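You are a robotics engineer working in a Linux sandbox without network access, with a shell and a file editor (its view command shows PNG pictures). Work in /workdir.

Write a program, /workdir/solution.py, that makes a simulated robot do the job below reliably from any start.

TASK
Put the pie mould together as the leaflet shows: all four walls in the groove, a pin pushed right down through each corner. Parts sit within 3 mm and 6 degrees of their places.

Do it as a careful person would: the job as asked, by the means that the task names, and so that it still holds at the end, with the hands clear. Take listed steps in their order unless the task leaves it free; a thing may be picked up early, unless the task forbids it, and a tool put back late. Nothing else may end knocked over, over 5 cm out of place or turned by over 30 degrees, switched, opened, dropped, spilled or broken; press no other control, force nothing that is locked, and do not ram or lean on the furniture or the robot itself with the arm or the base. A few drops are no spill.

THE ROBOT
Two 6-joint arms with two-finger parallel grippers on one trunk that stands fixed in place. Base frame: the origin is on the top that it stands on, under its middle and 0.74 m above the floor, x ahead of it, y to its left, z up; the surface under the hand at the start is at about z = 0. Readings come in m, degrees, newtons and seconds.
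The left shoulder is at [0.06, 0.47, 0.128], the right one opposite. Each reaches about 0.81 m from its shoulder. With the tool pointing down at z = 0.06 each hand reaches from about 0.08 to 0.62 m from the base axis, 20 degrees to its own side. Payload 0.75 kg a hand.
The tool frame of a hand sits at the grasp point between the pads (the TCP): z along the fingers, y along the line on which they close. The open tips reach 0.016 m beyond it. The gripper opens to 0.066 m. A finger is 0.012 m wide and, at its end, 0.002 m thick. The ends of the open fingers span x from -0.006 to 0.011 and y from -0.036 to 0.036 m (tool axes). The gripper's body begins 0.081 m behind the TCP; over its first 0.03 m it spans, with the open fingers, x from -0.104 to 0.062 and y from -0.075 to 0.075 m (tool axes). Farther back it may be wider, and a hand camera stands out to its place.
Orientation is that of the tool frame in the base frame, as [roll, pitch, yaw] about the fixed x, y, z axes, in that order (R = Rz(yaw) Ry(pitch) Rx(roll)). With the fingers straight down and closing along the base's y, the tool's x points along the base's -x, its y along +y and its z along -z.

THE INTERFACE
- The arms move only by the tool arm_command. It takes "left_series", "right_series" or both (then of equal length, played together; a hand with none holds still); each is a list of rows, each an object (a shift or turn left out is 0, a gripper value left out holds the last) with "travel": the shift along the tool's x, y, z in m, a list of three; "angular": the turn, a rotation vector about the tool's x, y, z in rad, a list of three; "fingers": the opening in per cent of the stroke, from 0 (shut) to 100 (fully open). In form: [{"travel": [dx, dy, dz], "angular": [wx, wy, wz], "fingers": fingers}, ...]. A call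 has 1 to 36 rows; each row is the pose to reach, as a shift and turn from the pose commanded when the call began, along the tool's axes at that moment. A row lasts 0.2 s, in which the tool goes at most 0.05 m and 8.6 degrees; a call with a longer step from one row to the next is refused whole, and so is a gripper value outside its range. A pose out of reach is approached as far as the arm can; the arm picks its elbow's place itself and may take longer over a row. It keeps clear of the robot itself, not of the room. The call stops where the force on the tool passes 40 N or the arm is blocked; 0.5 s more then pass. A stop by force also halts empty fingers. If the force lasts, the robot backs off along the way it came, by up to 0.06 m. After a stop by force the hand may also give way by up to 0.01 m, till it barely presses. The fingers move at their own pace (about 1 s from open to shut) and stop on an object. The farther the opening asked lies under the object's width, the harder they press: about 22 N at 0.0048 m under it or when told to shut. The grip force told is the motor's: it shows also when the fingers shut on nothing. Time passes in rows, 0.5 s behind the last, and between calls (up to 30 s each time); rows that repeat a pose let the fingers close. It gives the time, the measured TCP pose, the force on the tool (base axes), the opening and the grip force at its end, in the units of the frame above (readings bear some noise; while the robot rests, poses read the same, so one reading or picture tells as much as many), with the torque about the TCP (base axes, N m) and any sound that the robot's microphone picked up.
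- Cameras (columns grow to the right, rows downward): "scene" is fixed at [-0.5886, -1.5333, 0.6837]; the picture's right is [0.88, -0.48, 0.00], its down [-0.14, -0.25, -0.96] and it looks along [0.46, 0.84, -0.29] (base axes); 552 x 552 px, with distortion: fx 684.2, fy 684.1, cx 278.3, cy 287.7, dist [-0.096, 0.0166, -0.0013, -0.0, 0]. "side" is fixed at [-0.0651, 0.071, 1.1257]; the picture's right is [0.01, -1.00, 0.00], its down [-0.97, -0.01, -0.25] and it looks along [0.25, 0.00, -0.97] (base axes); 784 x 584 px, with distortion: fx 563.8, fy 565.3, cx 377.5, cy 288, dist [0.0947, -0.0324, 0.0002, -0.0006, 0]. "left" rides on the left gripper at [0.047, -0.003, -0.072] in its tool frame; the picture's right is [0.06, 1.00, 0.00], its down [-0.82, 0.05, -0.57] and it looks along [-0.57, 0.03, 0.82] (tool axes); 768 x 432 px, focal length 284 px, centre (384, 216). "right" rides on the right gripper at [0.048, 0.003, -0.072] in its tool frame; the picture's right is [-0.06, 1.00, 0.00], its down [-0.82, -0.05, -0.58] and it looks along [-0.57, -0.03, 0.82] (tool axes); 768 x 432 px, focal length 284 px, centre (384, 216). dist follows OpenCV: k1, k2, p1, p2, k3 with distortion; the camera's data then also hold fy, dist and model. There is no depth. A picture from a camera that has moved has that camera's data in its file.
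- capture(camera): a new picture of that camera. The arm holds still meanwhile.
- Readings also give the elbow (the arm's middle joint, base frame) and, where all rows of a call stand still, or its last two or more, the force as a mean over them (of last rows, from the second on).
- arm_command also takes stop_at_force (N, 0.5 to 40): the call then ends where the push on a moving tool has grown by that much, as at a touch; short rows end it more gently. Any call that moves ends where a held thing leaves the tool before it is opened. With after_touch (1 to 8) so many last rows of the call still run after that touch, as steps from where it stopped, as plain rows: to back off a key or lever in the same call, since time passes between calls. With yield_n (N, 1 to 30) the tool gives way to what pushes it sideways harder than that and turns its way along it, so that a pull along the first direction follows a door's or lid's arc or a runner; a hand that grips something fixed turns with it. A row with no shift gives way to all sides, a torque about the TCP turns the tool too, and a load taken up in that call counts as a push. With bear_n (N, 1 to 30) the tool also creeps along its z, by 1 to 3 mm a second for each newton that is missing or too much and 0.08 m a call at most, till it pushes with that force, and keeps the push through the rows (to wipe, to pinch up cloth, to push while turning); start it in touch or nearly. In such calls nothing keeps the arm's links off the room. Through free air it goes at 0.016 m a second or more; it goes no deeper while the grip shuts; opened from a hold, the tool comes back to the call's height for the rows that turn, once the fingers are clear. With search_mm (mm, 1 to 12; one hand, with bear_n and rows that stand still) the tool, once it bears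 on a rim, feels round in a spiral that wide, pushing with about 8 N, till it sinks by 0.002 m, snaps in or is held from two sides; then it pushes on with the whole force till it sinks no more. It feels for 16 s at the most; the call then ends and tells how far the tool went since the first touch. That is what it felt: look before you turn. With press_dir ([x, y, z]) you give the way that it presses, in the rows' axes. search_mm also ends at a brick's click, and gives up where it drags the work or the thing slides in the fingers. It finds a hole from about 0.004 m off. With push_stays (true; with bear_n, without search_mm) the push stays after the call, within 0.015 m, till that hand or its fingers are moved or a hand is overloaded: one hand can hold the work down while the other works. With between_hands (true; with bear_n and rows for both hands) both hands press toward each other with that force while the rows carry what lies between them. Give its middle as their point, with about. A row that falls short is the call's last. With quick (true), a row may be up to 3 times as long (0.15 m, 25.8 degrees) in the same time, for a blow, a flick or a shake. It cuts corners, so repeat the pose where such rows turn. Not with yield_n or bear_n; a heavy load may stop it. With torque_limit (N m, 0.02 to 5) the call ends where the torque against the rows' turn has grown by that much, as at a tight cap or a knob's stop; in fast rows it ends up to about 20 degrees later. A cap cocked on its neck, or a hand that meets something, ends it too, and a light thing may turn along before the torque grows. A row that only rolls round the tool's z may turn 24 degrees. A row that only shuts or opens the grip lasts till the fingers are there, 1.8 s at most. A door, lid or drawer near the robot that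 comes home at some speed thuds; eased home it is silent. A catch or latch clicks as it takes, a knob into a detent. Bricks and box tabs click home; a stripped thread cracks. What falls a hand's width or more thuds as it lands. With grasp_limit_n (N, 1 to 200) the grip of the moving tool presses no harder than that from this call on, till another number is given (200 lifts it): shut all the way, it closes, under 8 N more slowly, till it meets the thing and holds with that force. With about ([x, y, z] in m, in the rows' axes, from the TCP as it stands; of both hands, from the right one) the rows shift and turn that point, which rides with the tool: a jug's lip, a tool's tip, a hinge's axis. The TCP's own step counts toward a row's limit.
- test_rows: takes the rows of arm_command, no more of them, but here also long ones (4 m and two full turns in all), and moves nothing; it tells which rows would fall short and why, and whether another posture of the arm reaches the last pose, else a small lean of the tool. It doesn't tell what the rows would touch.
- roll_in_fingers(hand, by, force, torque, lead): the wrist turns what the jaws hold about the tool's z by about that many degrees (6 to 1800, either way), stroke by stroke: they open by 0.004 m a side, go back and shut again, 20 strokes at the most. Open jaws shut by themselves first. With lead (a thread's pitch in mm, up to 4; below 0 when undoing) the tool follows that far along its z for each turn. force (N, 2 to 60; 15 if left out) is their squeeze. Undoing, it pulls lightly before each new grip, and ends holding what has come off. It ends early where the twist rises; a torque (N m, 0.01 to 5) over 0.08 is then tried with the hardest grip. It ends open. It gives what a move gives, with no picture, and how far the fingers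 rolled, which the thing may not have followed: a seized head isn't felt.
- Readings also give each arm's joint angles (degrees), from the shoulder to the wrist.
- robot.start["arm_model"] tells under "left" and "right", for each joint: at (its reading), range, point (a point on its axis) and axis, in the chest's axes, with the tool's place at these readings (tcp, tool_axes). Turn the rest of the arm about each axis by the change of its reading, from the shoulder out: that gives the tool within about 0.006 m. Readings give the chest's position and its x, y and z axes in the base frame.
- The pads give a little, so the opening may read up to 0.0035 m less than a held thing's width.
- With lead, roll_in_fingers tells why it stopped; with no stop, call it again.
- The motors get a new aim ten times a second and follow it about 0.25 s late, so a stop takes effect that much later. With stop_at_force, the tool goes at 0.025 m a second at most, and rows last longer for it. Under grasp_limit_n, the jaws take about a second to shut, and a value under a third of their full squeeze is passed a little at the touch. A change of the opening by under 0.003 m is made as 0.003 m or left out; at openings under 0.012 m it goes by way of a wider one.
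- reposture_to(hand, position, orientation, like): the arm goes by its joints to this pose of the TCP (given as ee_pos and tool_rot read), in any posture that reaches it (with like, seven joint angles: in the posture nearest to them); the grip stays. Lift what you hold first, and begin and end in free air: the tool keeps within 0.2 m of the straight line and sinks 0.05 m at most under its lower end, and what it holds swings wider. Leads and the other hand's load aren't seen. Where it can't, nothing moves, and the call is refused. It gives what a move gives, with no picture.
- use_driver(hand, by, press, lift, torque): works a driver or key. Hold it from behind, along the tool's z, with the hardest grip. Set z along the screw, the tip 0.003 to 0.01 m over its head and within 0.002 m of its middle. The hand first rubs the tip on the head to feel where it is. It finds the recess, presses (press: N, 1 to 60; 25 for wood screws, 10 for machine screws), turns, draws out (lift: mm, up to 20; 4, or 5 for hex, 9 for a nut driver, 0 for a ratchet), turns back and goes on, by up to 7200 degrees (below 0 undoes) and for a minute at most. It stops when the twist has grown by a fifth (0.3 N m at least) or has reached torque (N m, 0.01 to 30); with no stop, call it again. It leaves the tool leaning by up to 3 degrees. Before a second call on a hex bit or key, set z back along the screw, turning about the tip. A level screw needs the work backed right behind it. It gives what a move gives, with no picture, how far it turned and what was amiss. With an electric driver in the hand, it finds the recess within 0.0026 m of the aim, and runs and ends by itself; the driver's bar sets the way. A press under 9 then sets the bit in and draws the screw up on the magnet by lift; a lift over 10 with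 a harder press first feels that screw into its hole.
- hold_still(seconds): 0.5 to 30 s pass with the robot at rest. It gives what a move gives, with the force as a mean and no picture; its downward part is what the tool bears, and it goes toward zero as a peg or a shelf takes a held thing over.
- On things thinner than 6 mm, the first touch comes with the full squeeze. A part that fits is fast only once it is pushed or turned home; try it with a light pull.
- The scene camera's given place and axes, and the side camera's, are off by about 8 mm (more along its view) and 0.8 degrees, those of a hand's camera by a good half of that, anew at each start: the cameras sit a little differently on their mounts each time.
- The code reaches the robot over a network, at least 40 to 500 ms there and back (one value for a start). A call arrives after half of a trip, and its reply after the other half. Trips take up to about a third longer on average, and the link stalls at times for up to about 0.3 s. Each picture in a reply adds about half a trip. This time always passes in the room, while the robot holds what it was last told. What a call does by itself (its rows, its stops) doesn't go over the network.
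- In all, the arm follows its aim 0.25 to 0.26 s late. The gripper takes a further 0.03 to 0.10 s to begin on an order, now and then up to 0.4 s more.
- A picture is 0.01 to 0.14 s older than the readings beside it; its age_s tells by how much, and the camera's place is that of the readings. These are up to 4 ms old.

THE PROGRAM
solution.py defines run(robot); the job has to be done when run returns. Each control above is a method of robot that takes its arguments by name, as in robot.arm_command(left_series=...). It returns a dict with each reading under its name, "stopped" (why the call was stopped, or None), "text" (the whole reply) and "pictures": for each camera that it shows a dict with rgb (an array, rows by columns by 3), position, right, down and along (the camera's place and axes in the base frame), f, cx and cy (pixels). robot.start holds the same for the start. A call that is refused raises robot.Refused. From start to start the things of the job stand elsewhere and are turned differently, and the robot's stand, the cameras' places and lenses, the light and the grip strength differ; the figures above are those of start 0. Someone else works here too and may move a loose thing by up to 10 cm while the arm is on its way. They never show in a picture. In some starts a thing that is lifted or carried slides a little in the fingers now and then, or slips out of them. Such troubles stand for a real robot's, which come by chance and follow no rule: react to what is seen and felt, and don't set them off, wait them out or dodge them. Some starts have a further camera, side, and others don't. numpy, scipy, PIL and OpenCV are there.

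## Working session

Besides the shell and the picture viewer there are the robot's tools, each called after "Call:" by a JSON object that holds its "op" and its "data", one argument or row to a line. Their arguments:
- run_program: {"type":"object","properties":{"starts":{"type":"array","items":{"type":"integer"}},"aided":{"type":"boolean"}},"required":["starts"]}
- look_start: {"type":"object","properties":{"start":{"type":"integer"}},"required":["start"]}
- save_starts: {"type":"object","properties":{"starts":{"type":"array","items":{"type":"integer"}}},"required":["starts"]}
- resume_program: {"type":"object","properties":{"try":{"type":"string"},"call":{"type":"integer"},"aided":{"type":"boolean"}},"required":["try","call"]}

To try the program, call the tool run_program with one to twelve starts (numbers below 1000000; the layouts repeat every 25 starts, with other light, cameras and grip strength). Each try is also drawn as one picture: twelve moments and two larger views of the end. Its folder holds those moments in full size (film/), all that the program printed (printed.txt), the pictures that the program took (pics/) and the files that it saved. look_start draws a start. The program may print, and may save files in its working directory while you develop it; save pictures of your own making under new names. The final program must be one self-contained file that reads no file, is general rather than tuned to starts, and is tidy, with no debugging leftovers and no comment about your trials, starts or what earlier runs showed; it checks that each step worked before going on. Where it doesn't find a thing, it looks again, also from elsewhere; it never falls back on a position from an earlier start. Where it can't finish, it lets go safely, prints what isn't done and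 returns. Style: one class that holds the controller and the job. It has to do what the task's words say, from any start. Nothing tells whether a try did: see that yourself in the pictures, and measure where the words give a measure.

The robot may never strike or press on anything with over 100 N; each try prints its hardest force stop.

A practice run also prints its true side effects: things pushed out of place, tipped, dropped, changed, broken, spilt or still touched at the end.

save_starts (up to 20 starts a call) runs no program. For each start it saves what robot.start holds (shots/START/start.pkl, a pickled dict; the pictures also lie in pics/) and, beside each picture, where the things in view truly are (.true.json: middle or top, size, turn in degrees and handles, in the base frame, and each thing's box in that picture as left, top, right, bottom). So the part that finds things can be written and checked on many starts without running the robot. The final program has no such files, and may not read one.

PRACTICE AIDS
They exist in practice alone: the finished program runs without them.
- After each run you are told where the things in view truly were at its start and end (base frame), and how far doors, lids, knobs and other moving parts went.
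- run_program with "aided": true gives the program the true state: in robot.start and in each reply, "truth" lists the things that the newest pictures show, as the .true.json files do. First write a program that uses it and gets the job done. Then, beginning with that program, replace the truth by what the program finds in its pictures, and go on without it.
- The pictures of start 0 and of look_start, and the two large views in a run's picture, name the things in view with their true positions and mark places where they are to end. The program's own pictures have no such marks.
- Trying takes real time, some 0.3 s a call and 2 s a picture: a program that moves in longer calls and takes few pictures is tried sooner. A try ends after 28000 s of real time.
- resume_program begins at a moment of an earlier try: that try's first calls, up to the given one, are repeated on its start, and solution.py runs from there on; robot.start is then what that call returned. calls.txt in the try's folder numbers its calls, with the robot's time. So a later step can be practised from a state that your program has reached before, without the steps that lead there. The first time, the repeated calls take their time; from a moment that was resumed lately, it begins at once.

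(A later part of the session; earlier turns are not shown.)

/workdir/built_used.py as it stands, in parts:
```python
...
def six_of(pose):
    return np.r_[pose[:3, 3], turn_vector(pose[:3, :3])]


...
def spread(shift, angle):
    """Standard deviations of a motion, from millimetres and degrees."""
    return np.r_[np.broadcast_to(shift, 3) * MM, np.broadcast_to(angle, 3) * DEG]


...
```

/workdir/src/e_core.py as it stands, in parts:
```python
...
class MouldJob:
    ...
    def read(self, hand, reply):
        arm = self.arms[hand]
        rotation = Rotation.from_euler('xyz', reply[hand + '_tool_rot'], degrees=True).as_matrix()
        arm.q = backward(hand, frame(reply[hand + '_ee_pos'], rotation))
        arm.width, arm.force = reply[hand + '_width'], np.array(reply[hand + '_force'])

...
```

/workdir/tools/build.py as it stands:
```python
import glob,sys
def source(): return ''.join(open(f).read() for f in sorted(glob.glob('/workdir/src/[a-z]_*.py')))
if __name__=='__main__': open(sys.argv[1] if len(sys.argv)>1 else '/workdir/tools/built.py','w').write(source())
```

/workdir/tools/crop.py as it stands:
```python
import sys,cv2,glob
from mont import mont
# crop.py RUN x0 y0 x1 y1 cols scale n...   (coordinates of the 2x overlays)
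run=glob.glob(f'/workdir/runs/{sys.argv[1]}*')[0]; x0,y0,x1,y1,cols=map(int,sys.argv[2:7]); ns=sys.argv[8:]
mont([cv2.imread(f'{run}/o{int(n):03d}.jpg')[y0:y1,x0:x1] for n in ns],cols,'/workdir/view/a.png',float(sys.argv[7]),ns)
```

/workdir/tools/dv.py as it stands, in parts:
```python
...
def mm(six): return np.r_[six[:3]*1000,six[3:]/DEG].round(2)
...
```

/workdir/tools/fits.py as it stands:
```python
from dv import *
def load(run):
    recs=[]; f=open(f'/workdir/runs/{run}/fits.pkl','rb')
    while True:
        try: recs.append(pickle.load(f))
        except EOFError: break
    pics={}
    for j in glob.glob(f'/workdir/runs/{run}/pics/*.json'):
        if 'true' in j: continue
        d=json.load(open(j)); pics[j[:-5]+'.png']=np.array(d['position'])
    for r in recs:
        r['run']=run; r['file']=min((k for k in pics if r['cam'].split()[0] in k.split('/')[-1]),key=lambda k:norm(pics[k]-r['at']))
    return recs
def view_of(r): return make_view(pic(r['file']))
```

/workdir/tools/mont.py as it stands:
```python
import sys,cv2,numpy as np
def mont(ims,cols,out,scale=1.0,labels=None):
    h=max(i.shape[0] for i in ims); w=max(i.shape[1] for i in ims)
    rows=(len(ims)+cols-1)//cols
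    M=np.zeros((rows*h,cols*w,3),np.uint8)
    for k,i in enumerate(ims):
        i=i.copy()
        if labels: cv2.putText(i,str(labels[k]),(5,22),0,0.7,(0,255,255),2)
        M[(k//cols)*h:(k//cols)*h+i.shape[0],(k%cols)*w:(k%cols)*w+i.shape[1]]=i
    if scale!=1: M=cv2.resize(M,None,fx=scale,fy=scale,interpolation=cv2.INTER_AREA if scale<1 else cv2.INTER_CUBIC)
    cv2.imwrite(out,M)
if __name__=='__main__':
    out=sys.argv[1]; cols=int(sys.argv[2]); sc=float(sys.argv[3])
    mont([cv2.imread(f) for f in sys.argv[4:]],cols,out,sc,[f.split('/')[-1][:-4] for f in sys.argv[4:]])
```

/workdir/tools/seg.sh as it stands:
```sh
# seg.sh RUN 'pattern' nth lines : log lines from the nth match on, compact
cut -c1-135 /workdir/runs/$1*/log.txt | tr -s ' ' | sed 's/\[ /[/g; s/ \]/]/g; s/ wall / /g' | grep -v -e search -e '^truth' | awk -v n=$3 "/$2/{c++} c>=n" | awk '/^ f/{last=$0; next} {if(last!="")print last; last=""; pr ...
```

View /workdir/view/a.png

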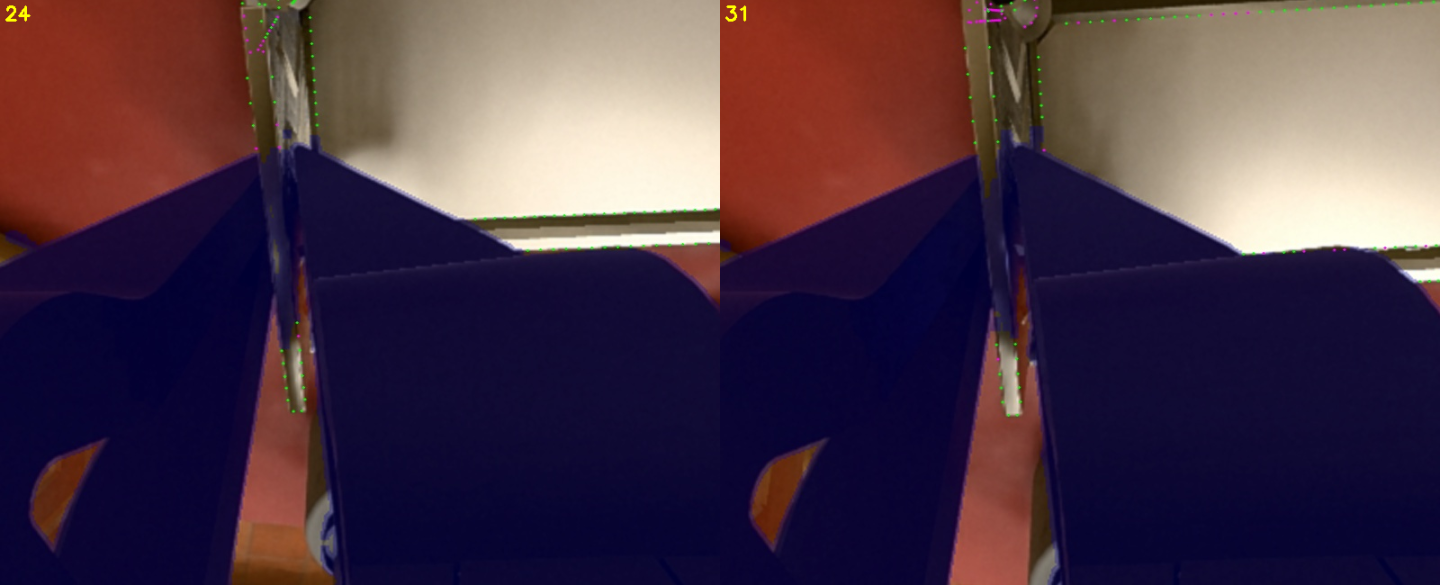

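```bash
cd /workdir; cat > tools/hz.py <<'E'
import sys,glob,re
import numpy as np
for d in sorted(sum([glob.glob(f'/workdir/runs/{r}*') for r in sys.argv[1:]],[])):
    L=open(d+'/log.txt').read().split('\n'); out=[]; last=None; step=''
    for l in L:
        if l.startswith('>>'): step=l.split()[1]
        if l.startswith('REL') and 'wall' in l: last=(l.split()[1][0],np.array(l.split('[')[1].split(']')[0].split(),float))
        if '(0.006,)' in l and 'grip' in l: out.append(f'{last[0]}{"" if step=="seat_wall" else "*"}:{last[1][2]:.1f}/{last[1][4]:.1f}')
        if 'does not go down into' in l: out.append(f'X{last[0]}:{last[1][2]:.1f}/{last[1][4]:.1f}')
    print(d.split('/')[-1],*out)
E
python tools/hz.py 028 031; python tools/crop.py 031_start60 520 0 920 330 3 1.3 16 22 24
```

```text
028_start60 s:0.1/0.3 s:0.4/-0.7 l:1.4/-0.5 l:1.8/-0.2 s*:0.0/0.0 s*:0.4/-0.2 l*:1.0/-0.4
028_start64 s:-0.5/0.9 s:0.4/-0.1 l:1.7/-0.9 l:1.8/-0.4 s*:0.7/-1.0 s*:0.0/0.3
028_start65 s:2.2/0.0 s:0.6/0.7 l:1.8/-0.2 l:1.2/0.3 s*:0.8/0.6 s*:0.3/-0.1
028_start66 s:0.5/0.1 s:0.5/-0.1 l:-0.1/0.3 Xl:3.8/1.0 Xl:4.1/1.2 l:3.2/0.9 s*:-0.1/-0.3 s*:0.1/0.8 l*:2.0/0.5 l*:0.0/0.2
028_start67
028_start68 s:1.2/-0.4 Xs:11.9/2.9 Xs:12.6/3.0 Xs:11.6/3.4 Xs:28.0/3.5 Xs:31.5/2.9 Xs:28.9/2.9 Xs:28.0/3.2 Xs:28.1/3.1 Xs:29.3/3.0
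028_start69 s:0.1/-0.2 Xs:5.9/1.5 s:1.9/-0.8 s*:0.3/-0.0 l:-0.0/0.2 l:1.6/-0.5 l*:0.7/0.7 s*:-0.1/-0.0 s*:-0.1/-0.5
028_start70
028_start71 s:1.8/0.4 s:0.8/0.4 l:1.0/0.2 l:1.7/-0.3 s*:0.5/-0.4 s*:0.5/-0.0 s*:0.3/0.2
028_start72 s:1.3/-0.7 s:1.2/0.5 l:-0.9/0.9 l:2.0/-0.6 s*:1.2/-0.9 s*:0.9/0.1 l*:1.3/-0.4 l*:-0.0/0.9
028_start73 s:3.6/0.3 s:0.3/-0.0 l:0.4/-0.2 l*:1.3/-0.4 l:0.2/0.3 s*:0.7/0.3 s*:0.4/-0.9
028_start74 s:1.6/0.9 s:1.2/-0.7 l:0.5/-0.5 l:-0.1/0.1 s*:0.2/0.7 s*:0.9/0.0
031_start60 Xs:7.6/-2.5 Xs:4.4/0.8 s:2.9/0.4 s:1.3/-0.5 l:1.6/-0.5 l:1.2/0.2 l*:1.0/-0.4 l*:0.9/0.2 l*:1.0/-0.4
031_start62 s:0.7/0.1 s:0.8/-0.2 s*:0.6/-0.1 s*:0.7/0.4 l:-0.5/1.3 l:1.8/-0.3 l*:1.4/-0.4 l*:1.3/-0.2
031_start68 s:1.6/-1.1 s:0.8/1.0 l:0.4/0.2 l:1.6/-0.3 s*:0.3/0.4 l*:0.3/-0.6
031_start69 s:0.2/-0.2 s:0.2/-0.3 l:-0.1/0.1 l:1.4/-0.6
031_start71 s:0.2/-0.0 s:0.3/0.1 Xl:7.3/0.9 Xl:5.2/1.2 Xl:8.6/0.7 Xl:6.1/1.9 l:0.8/-1.6 Xl:10.7/-2.7 l:0.9/0.1 l*:0.8/0.3
```

View /workdir/view/a.png

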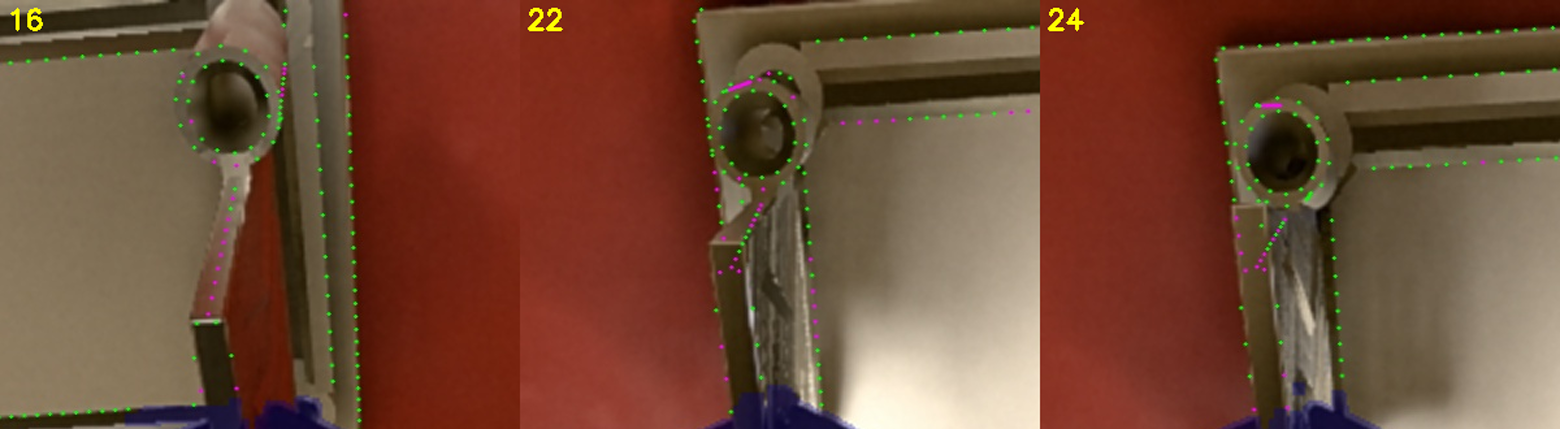

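```bash
cd /workdir; sh tools/seg.sh 031_start71 '>> seat_wall' 3 150 | grep -v 'r base' | head -90
```

```text
>> seat_wall right long 1
 f r 21 err [1.5 -4. -4.9 -1.6 -0.3 -0.4] [-0.2 0.6 1.2] 0.0023 z 0.163 e 70 
 o37 r long 1 m 0.67 n 151 |x| 1.0 d [-2.8 0. -2.1 0. 1. -0.] 
REL long 1 [-0.4 14.2 83.1 1.2 -0.3 -0.3]
 f r 6 err [-0.8 -0. -0.6 -0.1 0. -0.1] [1. 0.4 0.4] 0.0023 z 0.135 e 75 
 o38 r long 1 m 0.66 n 149 |x| 0.3 d [-0.1 -0. -0.1 -0. 0. 0.] 
REL long 1 [0.4 8.2 55. -0.4 0.4 -0.3]
 f r 7 err [1. 0.4 0. 0.6 -0.2 0.] [0.8 0.6 -1.2] 0.0023 z 0.100 e 79 
 o39 r long 1 m 0.65 n 150 |x| 0.2 d [-0.1 -0. -0.1 -0. 0. 0.] 
REL long 1 [-0.8 9.1 20.5 0.5 0.6 -0.]
 f r 3 err [-0. -0. -0.4 0. 0.1 -0.2] [-1.4 -0.7 -0.4] 0.0023 z 0.098 e 79 
 trim [0.1 -0.1 -2.4 -0.1 -0.5 -0.2]
 f r 8 err [4.9 -2.2 -1.3 -0.3 -0.3 -0.2] [1.3 -6.6 -0.6] 0.0023 z 0.097 e 78 
 o40 r long 1 m 0.65 n 150 |x| 1.0 d [0.3 -0.3 0.1 0. -0.1 0.2] 
REL long 1 [-1.2 5.3 16.9 0.7 -0.1 0.3]
 f r 3 err [-0.1 -0. 0.4 -0.1 -0. -0.] [0.5 -5.8 -1.4] 0.0023 z 0.097 e 78 
 trim [-0.1 -0. 0.9 -0. 0.6 -0.]
 f r 7 err [-2. 8.8 9.7 1.6 -0.4 0.4] [-1.1 0.1 11.5] 0.0023 z 0.087 e 79 
 o41 r long 1 m 0.64 n 142 |x| 1.0 d [0.4 0.3 -2.9 0.1 -0.4 -0.2] 
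REL long 1 [-5.2 -0.8 7.1 0.6 1. 3.5]
 f r 30 err [1.8 6.2 7.6 1.3 -0.4 0.] [1.5 -0.5 7.8] 0.0023 z 0.086 e 79 
 o42 r long 1 m 0.61 n 137 |x| 0.5 d [0.2 0.2 0.1 0.1 0. 0.1] 
REL long 1 [-7.3 -3.8 7. -0.8 1.2 0.7]
 f r 30 err [0.3 8.4 7.6 1.6 -0.2 0.2] [1.4 2.1 8.4] 0.0023 z 0.086 e 79 
 o43 r long 1 m 0.64 n 135 |x| 0.8 d [0.8 0.3 0.9 0.1 -0.3 -0.] 
REL long 1 [-5.8 -5.7 7.3 -1.1 0.9 0.1]
!! SETBACK long 1 does not go down into the groove
 f r 13 err [-5.5 1.8 -2.3 -0.1 0.2 0.7] [-0.3 0.9 -3.] 0.0023 z 0.166 e 68 
>> oversee left ['short 1', 'short 2']
 f l 23 err [-7.9 -1.8 -1.8 0.5 0.2 -0.] [-1.1 2.2 -0.6] 0.0661 z 0.190 e 95 
 o44 l base m 0.67 n 275 |x| 1.1 d [-0.8 -2.5 -0.3 -0.3 -0.4 -0.5] 
 o44 l short 1 m 0.53 n 99 |x| 1.7 d [0.4 0.1 0.1 -5.3 0.2 -0.] 
 o44 l short 2 m 0.66 n 99 |x| 1.6 d [-0.3 0. 0.3 -5.5 0. -0.] 
REL short 1 [0.5 0. 0. 0. 0. -0.]
REL short 2 [-0.8 -0. 0. 0. 0. -0.]
TILTS [('short', [0.243, 0.157, 0.044], 6), ('short', [0.103, 0.026, 0.044], 6)]
>> seat_wall right long 1
 f r 33 err [-4.4 1.2 -0.5 -0.7 -1.2 0.1] [-0.4 0.8 -0.3] 0.0023 z 0.172 e 68 
 o45 r long 1 m 0.64 n 149 |x| 0.9 d [-2.6 0.2 -2.7 0.1 1.4 -0.] 
REL long 1 [-0.3 7.7 88.7 1. 1.7 0.3]
 f r 6 err [0.3 1.5 -0.3 0.2 -0.2 -0.] [-0.7 0.2 -0.2] 0.0023 z 0.140 e 72 
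 o46 r long 1 m 0.63 n 148 |x| 0.5 d [0.4 0. 0.3 0. -0.2 -0.] 
REL long 1 [-1.8 8.5 55.4 -0.1 0.5 -0.2]
 f r 3 err [-0.7 -1. -2. -0.2 0.1 -0.] [-1.1 -4.1 -1.8] 0.0023 z 0.103 e 77 
 o47 r long 1 m 0.63 n 144 |x| 0.2 d [0. 0. 0. 0. -0. -0.] 
REL long 1 [-1. 8.3 17.2 0.5 -0.4 0.2]
 f r 3 err [-0.2 0.7 0. 0.1 0.1 -0.2] [0. -2.7 -2.5] 0.0023 z 0.103 e 76 
 trim [-0.1 0.6 -2.5 -0.9 0. -0.2]
 f r 8 err [5.2 -3.2 -2.3 -0.8 -0.1 -0.3] [-0.1 -5.4 -2.2] 0.0023 z 0.101 e 76 
 o48 r long 1 m 0.61 n 148 |x| 1.1 d [0.9 -0.3 0.7 0. -0.7 0.2] 
REL long 1 [1.5 6.4 16.5 0.8 -1. 0.2]
 f r 3 err [0.2 0. 0. -0. -0.1 0.] [1.1 0.6 -1.] 0.0023 z 0.101 e 76 
 trim [0.2 0. 2. -0.3 -0.1 0.]
 f r 6 err [0.9 4.9 5.8 1. -0.2 0.3] [0.2 0.4 7.3] 0.0023 z 0.087 e 78 
 o49 r long 1 m 0.62 n 143 |x| 0.6 d [-0.1 0.3 -0.2 -0.2 -0. -0.4] 
REL long 1 [-5.9 2.2 5.1 0.2 1. 2.2]
 f r 30 err [-3.8 8.7 6.4 1.5 -0.1 0.5] [0.2 -0.4 -0.4] 0.0023 z 0.087 e 77 
 o50 r long 1 m 0.62 n 144 |x| 1.2 d [-1.3 -0. 2. 0. 1.1 0.2] 
REL long 1 [-4.6 -9.3 7.1 -1.4 1.9 1.8]
 f r 30 err [3.7 4.6 5.2 1.2 0.2 -0.6] [-0.6 -3.5 -0.9] 0.0023 z 0.085 e 76 
 o51 r long 1 m 0.60 n 147 |x| 0.7 d [-0.8 -0.1 1.2 -0. 0.7 -0.] 
REL long 1 [-7.1 -0.5 5.2 -0.8 1.2 -0.5]
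!! SETBACK long 1 does not go down into the groove
 f r 13 err [-3. 0.6 0. 0. 0.5 0.4] [-0.2 0.6 -1.7] 0.0023 z 0.169 e 64 
>> oversee left ['short 1', 'short 2']
 f l 23 err [-6.9 -1.8 -1.4 0.4 0.1 -0.1] [-1.6 2.1 -1.2] 0.0661 z 0.190 e 95 
 o52 l base m 0.70 n 249 |x| 1.3 d [4. -2.5 -0.5 -0.3 -0.2 -0.3] 
 o52 l short 1 m 0.51 n 98 |x| 1.8 d [0. 0. 2.6 -5.9 0.6 -0.] 
 o52 l short 2 m 0.68 n 97 |x| 1.7 d [-0.4 -0. 0.3 -5.4 -0.1 -0.] 
REL short 1 [0.5 0. 2.7 0. 0.5 -0.]
REL short 2 [-1.1 -0. 0. 0. -0. -0.]
TILTS [('short', [0.239, 0.154, 0.044], 6), ('short', [0.089, 0.031, 0.044], 9)]
>> seat_wall right long 1
 f r 33 err [-4.7 1.2 -1. -0.7 -1.1 0.] [-0.4 -3.7 -2.4] 0.0023 z 0.172 e 64 
 o53 r long 1 m 0.63 n 149 |x| 0.8 d [-1.2 0.1 -2.1 -0. 1.2 0.] 
REL long 1 [1.6 6.9 87.9 0.8 1.4 0.4]
 f r 6 err [0.5 0.6 0.9 0.4 -0.4 -0.] [-0.5 1. -0.4] 0.0023 z 0.142 e 69 
 o54 r long 1 m 0.60 n 148 |x| 0.2 d [0.2 0. 0.2 0. -0.1 -0.] 
REL long 1 [-0.9 9.5 56.5 -0.5 0.6 -0.1]
 f r 7 err [-0.9 1. 1.5 0.1 0.2 -0.2] [0.1 -1.3 2.2] 0.0023 z 0.108 e 72 
 o55 r long 1 m 0.61 n 141 |x| 1.3 d [5.1 0. 0.1 0.1 -4.2 0.] 
REL long 1 [1.1 7.5 21.4 0.2 -4.2 0.]
 f r 3 err [0.3 -0.5 -0.2 -0.1 -0.1 -0.1] [0.9 1.7 0.2] 0.0023 z 0.103 e 73 
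 trim [0.3 -0.6 -3. -3. 2.5 -0.1]
 f r 9 err [3. -4.7 -4. -0.8 0.1 0.2] [1.4 3.3 -1.4] 0.0023 z 0.097 e 77 
 o56 r long 1 m 0.61 n 144 |x| 1.1 d [2. -0.2 1.8 0.1 -1.2 0.2] 
REL long 1 [1.3 5.8 16.7 1.3 -1.5 0.8]
 f r 3 err [-0.1 0.8 0.1 0.3 -0. -0.1] [-0.4 4.5 -1.8] 0.0023 z 0.098 e 77 
 trim [-0.1 0.7 2.7 -0.3 0.4 -0.1]
 f r 7 err [-2.8 5.3 10.6 1.1 -0.3 0.3] [-0.9 -1.8 11.4] 0.0023 z 0.087 e 80 
```

```bash
cd /workdir; sh tools/seg.sh 031_start68 '>> fetch right long wall 2' 1 45; grep -n -A1 'fingers missed' runs/031_start68/log.txt | cut -c1-900 | head -2 | grep -o "('long [^)]*)" ; sh tools/seg.sh 031_start68 '>> slide_base' 1 16
```

```text
('long ', [0.115, -0.26, 0.052], 62.0, 0)
('long ', [0.074, 0.079, 0.044], 120.0, 2)
>> slide_base left
 f l 29 err [8.2 5.2 -6.2 1.3 -0.9 0.7] [-0.5 -0.1 1.] 0.0109 z 0.117 e 103 
 o6 l base m 0.65 n 151 |x| 0.7 d [3.2 0.9 0.3 0.4 -0.2 -0.1] 
 f l 3 err [-0.7 -0.7 -1.1 -0.2 0.1 -0.] [-0.5 -2.5 -0.3] 0.0109 z 0.073 e 108 
 o7 l base m 0.04 n 128 |x| 0.5 d [-0.1 0.7 -0.2 -0. -0. -0.2] BAD
 o7 l base m 0.04 n 128 |x| 0.5 d [-0.1 0.7 -0.2 -0. -0. -0.2] BAD
!! SETBACK the base is not where it was
 f l 13 err [1.2 1.2 -0.6 0.3 0. -0.] [0.6 -0.1 -2.2] 0.0109 z 0.152 e 99 
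>> find
 f l 29 err [0.6 -3.9 4.8 -0.7 -1.5 -0.9] [2.1 -1.7 0.9] 0.0109 z 0.307 e 100 
 o8 s wide rack m 0.58 n 225 |x| 0.4 d [-0.1 -0.2 -0.8 -0. -0. 0.] 
 o8 s pin block m 0.67 n 96 |x| 0.3 d [0.1 -0.1 -0.1 -0. -0. -0.] 
 o8 s narrow rack m 0.54 n 166 |x| 0.4 d [0. 0.1 0.3 -0. -0. -0.] 
 o8 s base m 0.67 n 185 |x| 0.3 d [0. 0. -0.5 -0. 0. -0.] 
>> slide_base left
 f l 27 err [6.2 3.9 -6.1 1.4 -0.6 0.7] [0.6 -0.8 1.1] 0.0109 z 0.117 e 120 
```

```bash
cd /workdir; grep -n -B32 -A3 'fingers missed' runs/031_start68/log.txt | cut -c1-130 | tr -s ' ' | grep -v -e search | awk '/ f [lr]/{last=$0; next} {if(last!="")print last; last=""; print}' | head -50; cat tools/seg.sh | tail -1 | cut -c1-200
```

```text
252- trim [ 0.5 0.4 -5.2 -0.4 -0. 0. ]
253- grip r (0.02,) 0.0195 [0.4 1.1 0. ]
254- f r 9 err [ 0.1 2.9 3.7 0.6 0. -0.2] [-1.2 -0.3 -1.3] 0.0195 z 0.127 e 64 
255-TILTS [('short', [0.153, 0.013, 0.044], 6), ('short', [0.058, 0.18, 0.044], 6), ('long ', [0.074, 0.079, 0.044], 2)]
256->> oversee right ['short wall 1', 'short wall 2', 'long wall 1']
257- f r 7 err [-0.6 4.3 1.2 0.8 -0.1 0.6] [-1. -5.8 -2.4] 0.066 z 0.193 e 49 
259- o42 r base m 0.74 n 191 |x| 0.7 d [ 0.6 -0.4 -0.6 0.1 -0.1 -0. ] 
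260- o42 r short wall 1 m 0.58 n 76 |x| 1.6 d [-0.4 0. 0.2 -5.3 -0.1 0. ] 
261- o42 r short wall 2 m 0.65 n 91 |x| 1.7 d [-0.5 0.1 0.2 -5.6 -0. 0. ] 
262- o42 r long wall 1 m 0.60 n 163 |x| 0.7 d [ 0.4 -0. 0.1 1.6 0. -0.1] 
263-REL short wall 1 [ 0.3 0. 0. 0. -0. 0. ]
264-REL short wall 2 [-0.5 0. 0. 0. 0. 0. ]
265-REL long wall 1 [ 0.4 -0. 0. 1.5 0. -0.1]
266-TILTS [('short', [0.153, 0.013, 0.044], 6), ('short', [0.058, 0.18, 0.044], 6), ('long ', [0.074, 0.079, 0.044], 2)]
267->> fetch right long wall 2
268- f r 23 err [-4.6 15.6 35.8 -3.4 -1.4 6.4] [-1.1 -0.3 -1.6] 0.034 z 0.207 e 132 STOP
270- o43 r wide rack m 0.79 n 230 |x| 0.7 d [ 0.5 -1.4 -0.8 -0.1 0.2 -0.4] 
271- o43 r long wall 2 m 0.80 n 117 |x| 0.2 d [ 0.3 0. -0. 0. 0. -0. ] 
272- f r 14 err [-4.8 10.9 56.2 -3.7 -1. 5.3] [-1.2 -0.5 -1.6] 0.034 z 0.177 e 138 STOP
273- o44 r wide rack m 0.76 n 232 |x| 0.3 d [ 0.2 0. -0.2 0. 0.1 0. ] 
274- o44 r long wall 2 m 0.77 n 125 |x| 0.3 d [ 0.2 0. -0. 0. -0. 0. ] 
275- f r 14 err [-4.7 6.4 51.8 -3.6 -0.9 4.3] [-0.6 -0.4 -2.5] 0.034 z 0.139 e 145 STOP
276- o45 r wide rack m 0.75 n 236 |x| 0.5 d [-0.1 -0. -0.4 -0.1 -0. 0. ] 
277- o45 r long wall 2 m 0.73 n 132 |x| 0.5 d [ 0.2 0. 0. 0. -0.1 0. ] 
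281- f r 3 err [ 0.4 0. 0.2 0. -0.1 -0.2] [ 0.9 0.1 -0.4] 0.034 z 0.139 e 145 
282- trim [ 0.2 -0. 55.3 -6. -0.9 -0.2]
283- grip r (0, 6) 0.0 [-0.6 0.5 -1. ]
284:!! SETBACK the fingers missed long wall 2
285-truth [('mould', [0.105, 0.096, 0.007], -60.0, 0), ('short', [0.153, 0.013, 0.044], 30.0, 6), ('long ', [0.115, -0.26, 0.052]
286- grip r (0.02,) 0.0201 [0.1 0.8 0.1]
287- f r 4 err [ 1.7 2.8 1.6 0.3 -0.3 -0.5] [ 1.4 1.1 -2.4] 0.0201 z 0.151 e 143 
288->> oversee right ['short wall 1', 'short wall 2', 'long wall 1']
289- f r 23 err [-1.5 4.5 0.3 -0.3 -0.5 -0.1] [ 0.3 -6.3 -1.1] 0.066 z 0.190 e 47 
291- o46 r base m 0.72 n 200 |x| 0.4 d [-0.4 0.2 -0.2 0.2 -0.1 -0.1] 
292- o46 r short wall 1 m 0.56 n 76 |x| 1.6 d [-0.2 0. 0.2 -5.4 -0. 0. ] 
293- o46 r short wall 2 m 0.62 n 87 |x| 1.7 d [-0. -0. 0.2 -5.8 0.1 -0. ] 
294- o46 r long wall 1 m 0.62 n 165 |x| 0.6 d [ 0.2 0. 0.1 1.5 0. -0.1] 
295-REL short wall 1 [ 0.2 0. 0. 0. -0. 0. ]
296-REL short wall 2 [-0.6 -0. 0. 0. 0. 0. ]
297-REL long wall 1 [ 0.6 0. 0. 1.4 0. -0.1]
298-TILTS [('short', [0.153, 0.013, 0.044], 6), ('short', [0.058, 0.18, 0.044], 6), ('long ', [0.074, 0.079, 0.044], 2)]
299->> fetch right long wall 2
300- f r 23 err [-3.6 14. 27.3 -3.7 -1.3 6.3] [ 0. -0.1 -1.7] 0.034 z 0.198 e 134 STOP
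302- o47 r wide rack m 0.76 n 230 |x| 0.5 d [-0.6 -0.7 -0.6 -0. 0.2 -0.2] 
303- o47 r long wall 2 m 0.75 n 120 |x| 0.1 d [ 0. 0. -0.1 0. 0. 0. ] 
304- f r 13 err [-5.7 7.4 42.4 -4.4 -0.5 5.4] [-0.5 0. -1.3] 0.034 z 0.163 e 140 STOP
305- o48 r wide rack m 0.76 n 232 |x| 2.0 d [-1.8 1.7 -1.5 0.2 0.4 0.2] 
306- o48 r long wall 2 m 0.76 n 128 |x| 0.2 d [ 0.1 0. -0. 0. -0. 0. ] 
307- f r 12 err [-1.4 3.3 37.9 -3.3 -0.6 2.3] [-0.4 -0.9 -1.7] 0.034 z 0.124 e 148 STOP
308- o49 r wide rack m 0.73 n 238 |x| 1.7 d [ 1.4 -1.4 1.4 -0.2 -0.4 -0.2] 
cut -c1-135 /workdir/runs/$1*/log.txt | tr -s ' ' | sed 's/\[ /[/g; s/ \]/]/g; s/ wall / /g' | grep -v -e search -e '^truth' | awk -v n=$3 "/$2/{c++} c>=n" | awk '/^ f/{last=$0; next} {if(last!="")pri
```

```bash
cd /workdir; sed -n '309,345p' runs/031_start68/log.txt | cut -c1-120 | tr -s ' ' | grep -e ' f ' -e '>>' -e '!!' | head -14; grep -n -i 'reach' runs/031_start68/calls.txt | head -5 | cut -c1-600; head -3 runs/031_start68/calls.txt | cut -c1-300; grep -c STOP runs/03[1]*/log.txt runs/028*/log.txt
```

```text
 f r 3 err [ 0.1 -0.2 0.1 -0.1 -0. 0.4] [-0.1 -1.3 -1.4] 0.034 z 0.123 e 148 
!! SETBACK the fingers missed long wall 2
 f r 6 err [ 0.7 0.2 -2.6 -0.8 0. -0.6] [ 1.2 4.1 -2.4] 0.0201 z 0.148 e 143 
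>> oversee right ['short wall 1', 'short wall 2', 'long wall 1']
 f r 23 err [ -36.2 -317.2 -39.8 16.1 -2.2 -56.5] [-0.5 -0.2 -0.4] 0.0455 z 0.148 e 143 STOP
>> fetch right long wall 2
 f r 4 err [ -1.8 0.6 -27.2 -7.4 0.4 0.6] [-0.3 -2. -0.9] 0.0337 z 0.145 e 142 STOP
 f r 6 err [-1.6 -1.4 11.6 -4.8 0.3 0.3] [ 0. -0.1 -1.4] 0.0337 z 0.133 e 146 STOP
 f r 8 err [-2.5 -3.5 12.5 -3.4 0.2 1.1] [-2. 4.7 -0.9] 0.0337 z 0.100 e 153 STOP
 f r 3 err [ 1.4 0.9 1.6 0.1 -0.3 -0.1] [1.1 0.9 1.1] 0.0337 z 0.102 e 152 
 f r 3 err [-1.3 1.4 -0.2 0.2 0.2 0.4] [-0.2 0.6 0.8] 0.0337 z 0.101 e 152 
 f r 3 err [-1. -0.4 -0.4 0. 0.3 -0.2] [1.3 0.6 0.6] 0.0337 z 0.101 e 153 
 f r 3 err [-0.4 0. -0.1 0. 0.1 -0.3] [0.4 1.6 0.7] 0.0337 z 0.101 e 153 
 f r 14 err [ -0.1 -2.8 -36.2 -1.6 0. -0.3] [-0.5 0.5 0.2] 0.0023 z 0.120 e 149 STOP
1 2.0 s arm_command
2 2.2 s capture
3 5.2 s arm_command
runs/031_start60/log.txt:0
runs/031_start62/log.txt:0
runs/031_start68/log.txt:12
runs/031_start69/log.txt:0
runs/031_start71/log.txt:0
runs/028_start60/log.txt:0
runs/028_start64/log.txt:0
runs/028_start65/log.txt:0
runs/028_start66/log.txt:0
runs/028_start67/log.txt:0
runs/028_start68/log.txt:0
runs/028_start69/log.txt:0
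runs/028_start70/log.txt:0
runs/028_start71/log.txt:0
runs/028_start72/log.txt:0
runs/028_start73/log.txt:0
runs/028_start74/log.txt:0
```

```bash
cd /workdir; grep -v -e 'arm_command$' -e 'capture$' runs/031_start68/calls.txt | head -5 | cut -c1-400; ls runs/031_start68 | grep -v jpg; cat tools/dv.py | head -40; sed -n 1,40p tools/t31.py
```

```text
built_used.py
calls.txt
film
film.png
fits.pkl
log.txt
pics
printed.txt
solution.py
import sys,json,pickle,time,glob,os
sys.path.insert(0,'/workdir/tools')
from mont import mont
from build import source
_src=source(); open('built_used.py','w').write(_src); exec(compile(_src,os.path.abspath('built_used.py'),'exec'))
np.set_printoptions(precision=2,suppress=True,linewidth=200)
def pic(f):
    j=json.load(open(f[:-4]+'.json')); j['rgb']=cv2.imread(f)[...,::-1]; return j
def canvas(view,sc=2):
    im=np.clip(view.image[...,:3],0,255).astype('u1')[...,::-1].copy()
    im[view.blocked>0]=(im[view.blocked>0]*.7+(50,0,0)).astype('u1')
    return cv2.resize(im,None,fx=sc,fy=sc,interpolation=cv2.INTER_CUBIC)
def dots(im,view,pose,members,others,sc=2):
    s=samples_of(view,pose,members,others); o,c=find_edges(view,s,1.5)
    for u,oo,cc,v in zip(s.uv,o,c,in_sight(view,s.uv)):
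        if v:
            u=(u+.5)*sc-.5
            cv2.circle(im,(int(u[0]*8),int(u[1]*8)),7,(0,255,0) if cc>.25 and abs(oo)<1 else (255,0,255),-1,cv2.LINE_AA,3)
    return im
def mm(six): return np.r_[six[:3]*1000,six[3:]/DEG].round(2)
def rpose(r,h): return frame(r[h+'_ee_pos'],Rotation.from_euler('xyz',r[h+'_tool_rot'],degrees=True).as_matrix())
from fits import *
ims=[];labs=[]
for d in sorted(glob.glob('/workdir/runs/028_start*')):
    R=load(d.split('/')[-1]); out=''; done=set()
    for i,r in enumerate(R):
        if r['step']=='seat_pin' and r['name'].startswith('long') and i+1<len(R) and R[i+1]['name'].startswith('pin') and R[i+1]['n']==r['n']:
            if len(done)>3: break
            done.add(i); out+=f" |o{r['n']}"
            for n in (r['n']-1,r['n'],r['n']+1):
                b=[x for x in R if x['n']==n and x['name']=='base'][-1]; v=view_of(b); oth=[(m,b['result']@inv(b['pose'])@p if m.endswith('wall') else p) for m,p in b['others']]
                pin=min([p for m,p in oth if m=='pin'],key=lambda p:norm(carry(p,.092*Z)))
                M=min([p@frame((s*.092,0,.08)) for m,p in oth if m=='long wall' for s in (1,-1)],key=lambda m:norm((m-pin)[:3,3]))
                f=fit(v,M,[('mouth',frame())],oth,np.diag(spread((2.5,2.5,.5),.1)**2)); rel=(inv(pin)@f.pose)[:3,3]*1000
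                out+=f' m{f.match:.2f} d{norm((f.pose-M)[:3,3])*1000:.0f}'+(f' in {norm(rel[:2]):.1f}' if n>r['n'] else '')
                if n!=r['n']-1 and (f.match<.45 or norm((f.pose-M)[:3,3])>.002):
                    u=(pixels(v,f.pose[:3,3])*2).astype(int); im=dots(canvas(v),v,f.pose,[('mouth',frame())],oth); im=cv2.copyMakeBorder(im,60,60,60,60,0); ims.append(im[u[1]:u[1]+120,u[0]:u[0]+120]); labs.append(f'{d[-2:]}:{n}')
    if out: print(d[-2:],out)
mont(ims[:30],10,'/workdir/view/a.png',1.2,labs)
```

```bash
cd /workdir; python - <<'E'
import json,glob
fs=sorted(glob.glob('runs/031_start68/pics/*.json'))
print(len(fs),fs[:3])
L=open('runs/031_start68/calls.txt').read().split('\n')
cap=[l for l in L if 'capture' in l]
print(len(cap),cap[45:56])
E
grep -c -e '^  o' -e '^truth' -e TILTS runs/031_start68/log.txt; head -267 runs/031_start68/log.txt | grep -e '^truth' -e TILTS | wc -l
```

```text
225 ['runs/031_start68/pics/000_left.json', 'runs/031_start68/pics/000_right.json', 'runs/031_start68/pics/000_scene.json']
221 ['162 327.0 s capture', '164 329.7 s capture', '165 332.1 s capture', '167 337.0 s capture', '169 340.4 s capture', '171 343.1 s capture', '177 351.4 s capture', '181 360.4 s capture', '182 362.8 s capture', '184 367.7 s capture', '186 371.1 s capture']
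383
6
```

```bash
cd /workdir; cat tools/fits.py; cat > tools/t40.py <<'E'
from fits import *
import copy
base={k:SHAPES[k].edges.copy() for k in ('short wall',)}
def setw(w):
    e=base['short wall'].copy(); m=(e[:,10]==1.5); e[m,10]=w; SHAPES['short wall'].edges=e
R=load('031_start60')
for r in R:
    if r['name']=='short wall 1' and 14<=r['n']<=31:
        v=view_of(r); out=f"o{r['n']} "
        for w in (1.5,4):
            setw(w)
            f=fit(v,r['pose'],r['members'],r['others'],r['cover']+np.diag(spread((5,.1,5),(.1,4,.1))**2))
            out+=f" | m{f.match:.2f} s{f.score:.0f} {mm(six_of(inv(r['result'])@f.pose))[[0,2,4]].round(1)}"
        print(out)
E
cd tools; python t40.py
```

```text
from dv import *
def load(run):
    recs=[]; f=open(f'/workdir/runs/{run}/fits.pkl','rb')
    while True:
        try: recs.append(pickle.load(f))
        except EOFError: break
    pics={}
    for j in glob.glob(f'/workdir/runs/{run}/pics/*.json'):
        if 'true' in j: continue
        d=json.load(open(j)); pics[j[:-5]+'.png']=np.array(d['position'])
    for r in recs:
        r['run']=run; r['file']=min((k for k in pics if r['cam'].split()[0] in k.split('/')[-1]),key=lambda k:norm(pics[k]-r['at']))
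    return recs
def view_of(r): return make_view(pic(r['file']))
o14  | m0.63 s23 [-0. -0.  0.] | m0.66 s27 [ 0. -0.  0.]
o15  | m0.61 s22 [-0.  0. -0.] | m0.65 s29 [-0.  0.  0.]
o16  | m0.61 s21 [ 0. -0. -0.] | m0.64 s28 [ 0. -0. -0.]
o17  | m0.50 s7 [ 0.4 -0.1 -0.4] | m0.53 s12 [ 0.  0. -0.]
o18  | m0.66 s16 [-0.1  0.   0.2] | m0.70 s18 [ 2.4 -0.2 -2.8]
o19  | m0.65 s17 [ 0.2 -0.  -0.2] | m0.69 s22 [ 2.2 -0.  -2.8]
o20  | m0.58 s17 [-2.3  0.1  2.9] | m0.60 s22 [-2.3  0.   2.9]
o21  | m0.54 s16 [ 0.1  0.  -0.2] | m0.56 s18 [-2.3  0.   2.9]
o22  | m0.53 s16 [ 0.  -0.  -0.1] | m0.55 s19 [-2.3  0.   2.9]
o23  | m0.54 s14 [-1.2 -0.1  1.4] | m0.51 s15 [-1.2 -0.1  1.4]
o24  | m0.52 s13 [-1.7  0.2  2.2] | m0.49 s14 [-1.7  0.2  2.2]
o25  | m0.53 s15 [-1.6  0.2  2.1] | m0.61 s16 [-5.4  1.4  7.3]
o26  | m0.57 s18 [-1.   0.1  1.3] | m0.61 s20 [-4.4  1.2  6. ]
o27  | m0.52 s15 [-0.4  0.1  0.5] | m0.49 s16 [-0.2  0.1  0.3]
o28  | m0.61 s21 [-0.5  0.1  0.7] | m0.58 s22 [-0.6  0.1  0.7]
o29  | m0.54 s8 [-0.1  0.   0.1] | m0.62 s8 [-4.   1.6  5.5]
o30  | m0.49 s7 [ 2.5 -5.4 -2.7] | m0.64 s9 [-3.7  1.6  5.2]
o31  | m0.67 s19 [-3.2  1.3  4.5] | m0.69 s24 [-3.5  1.5  5. ]
```

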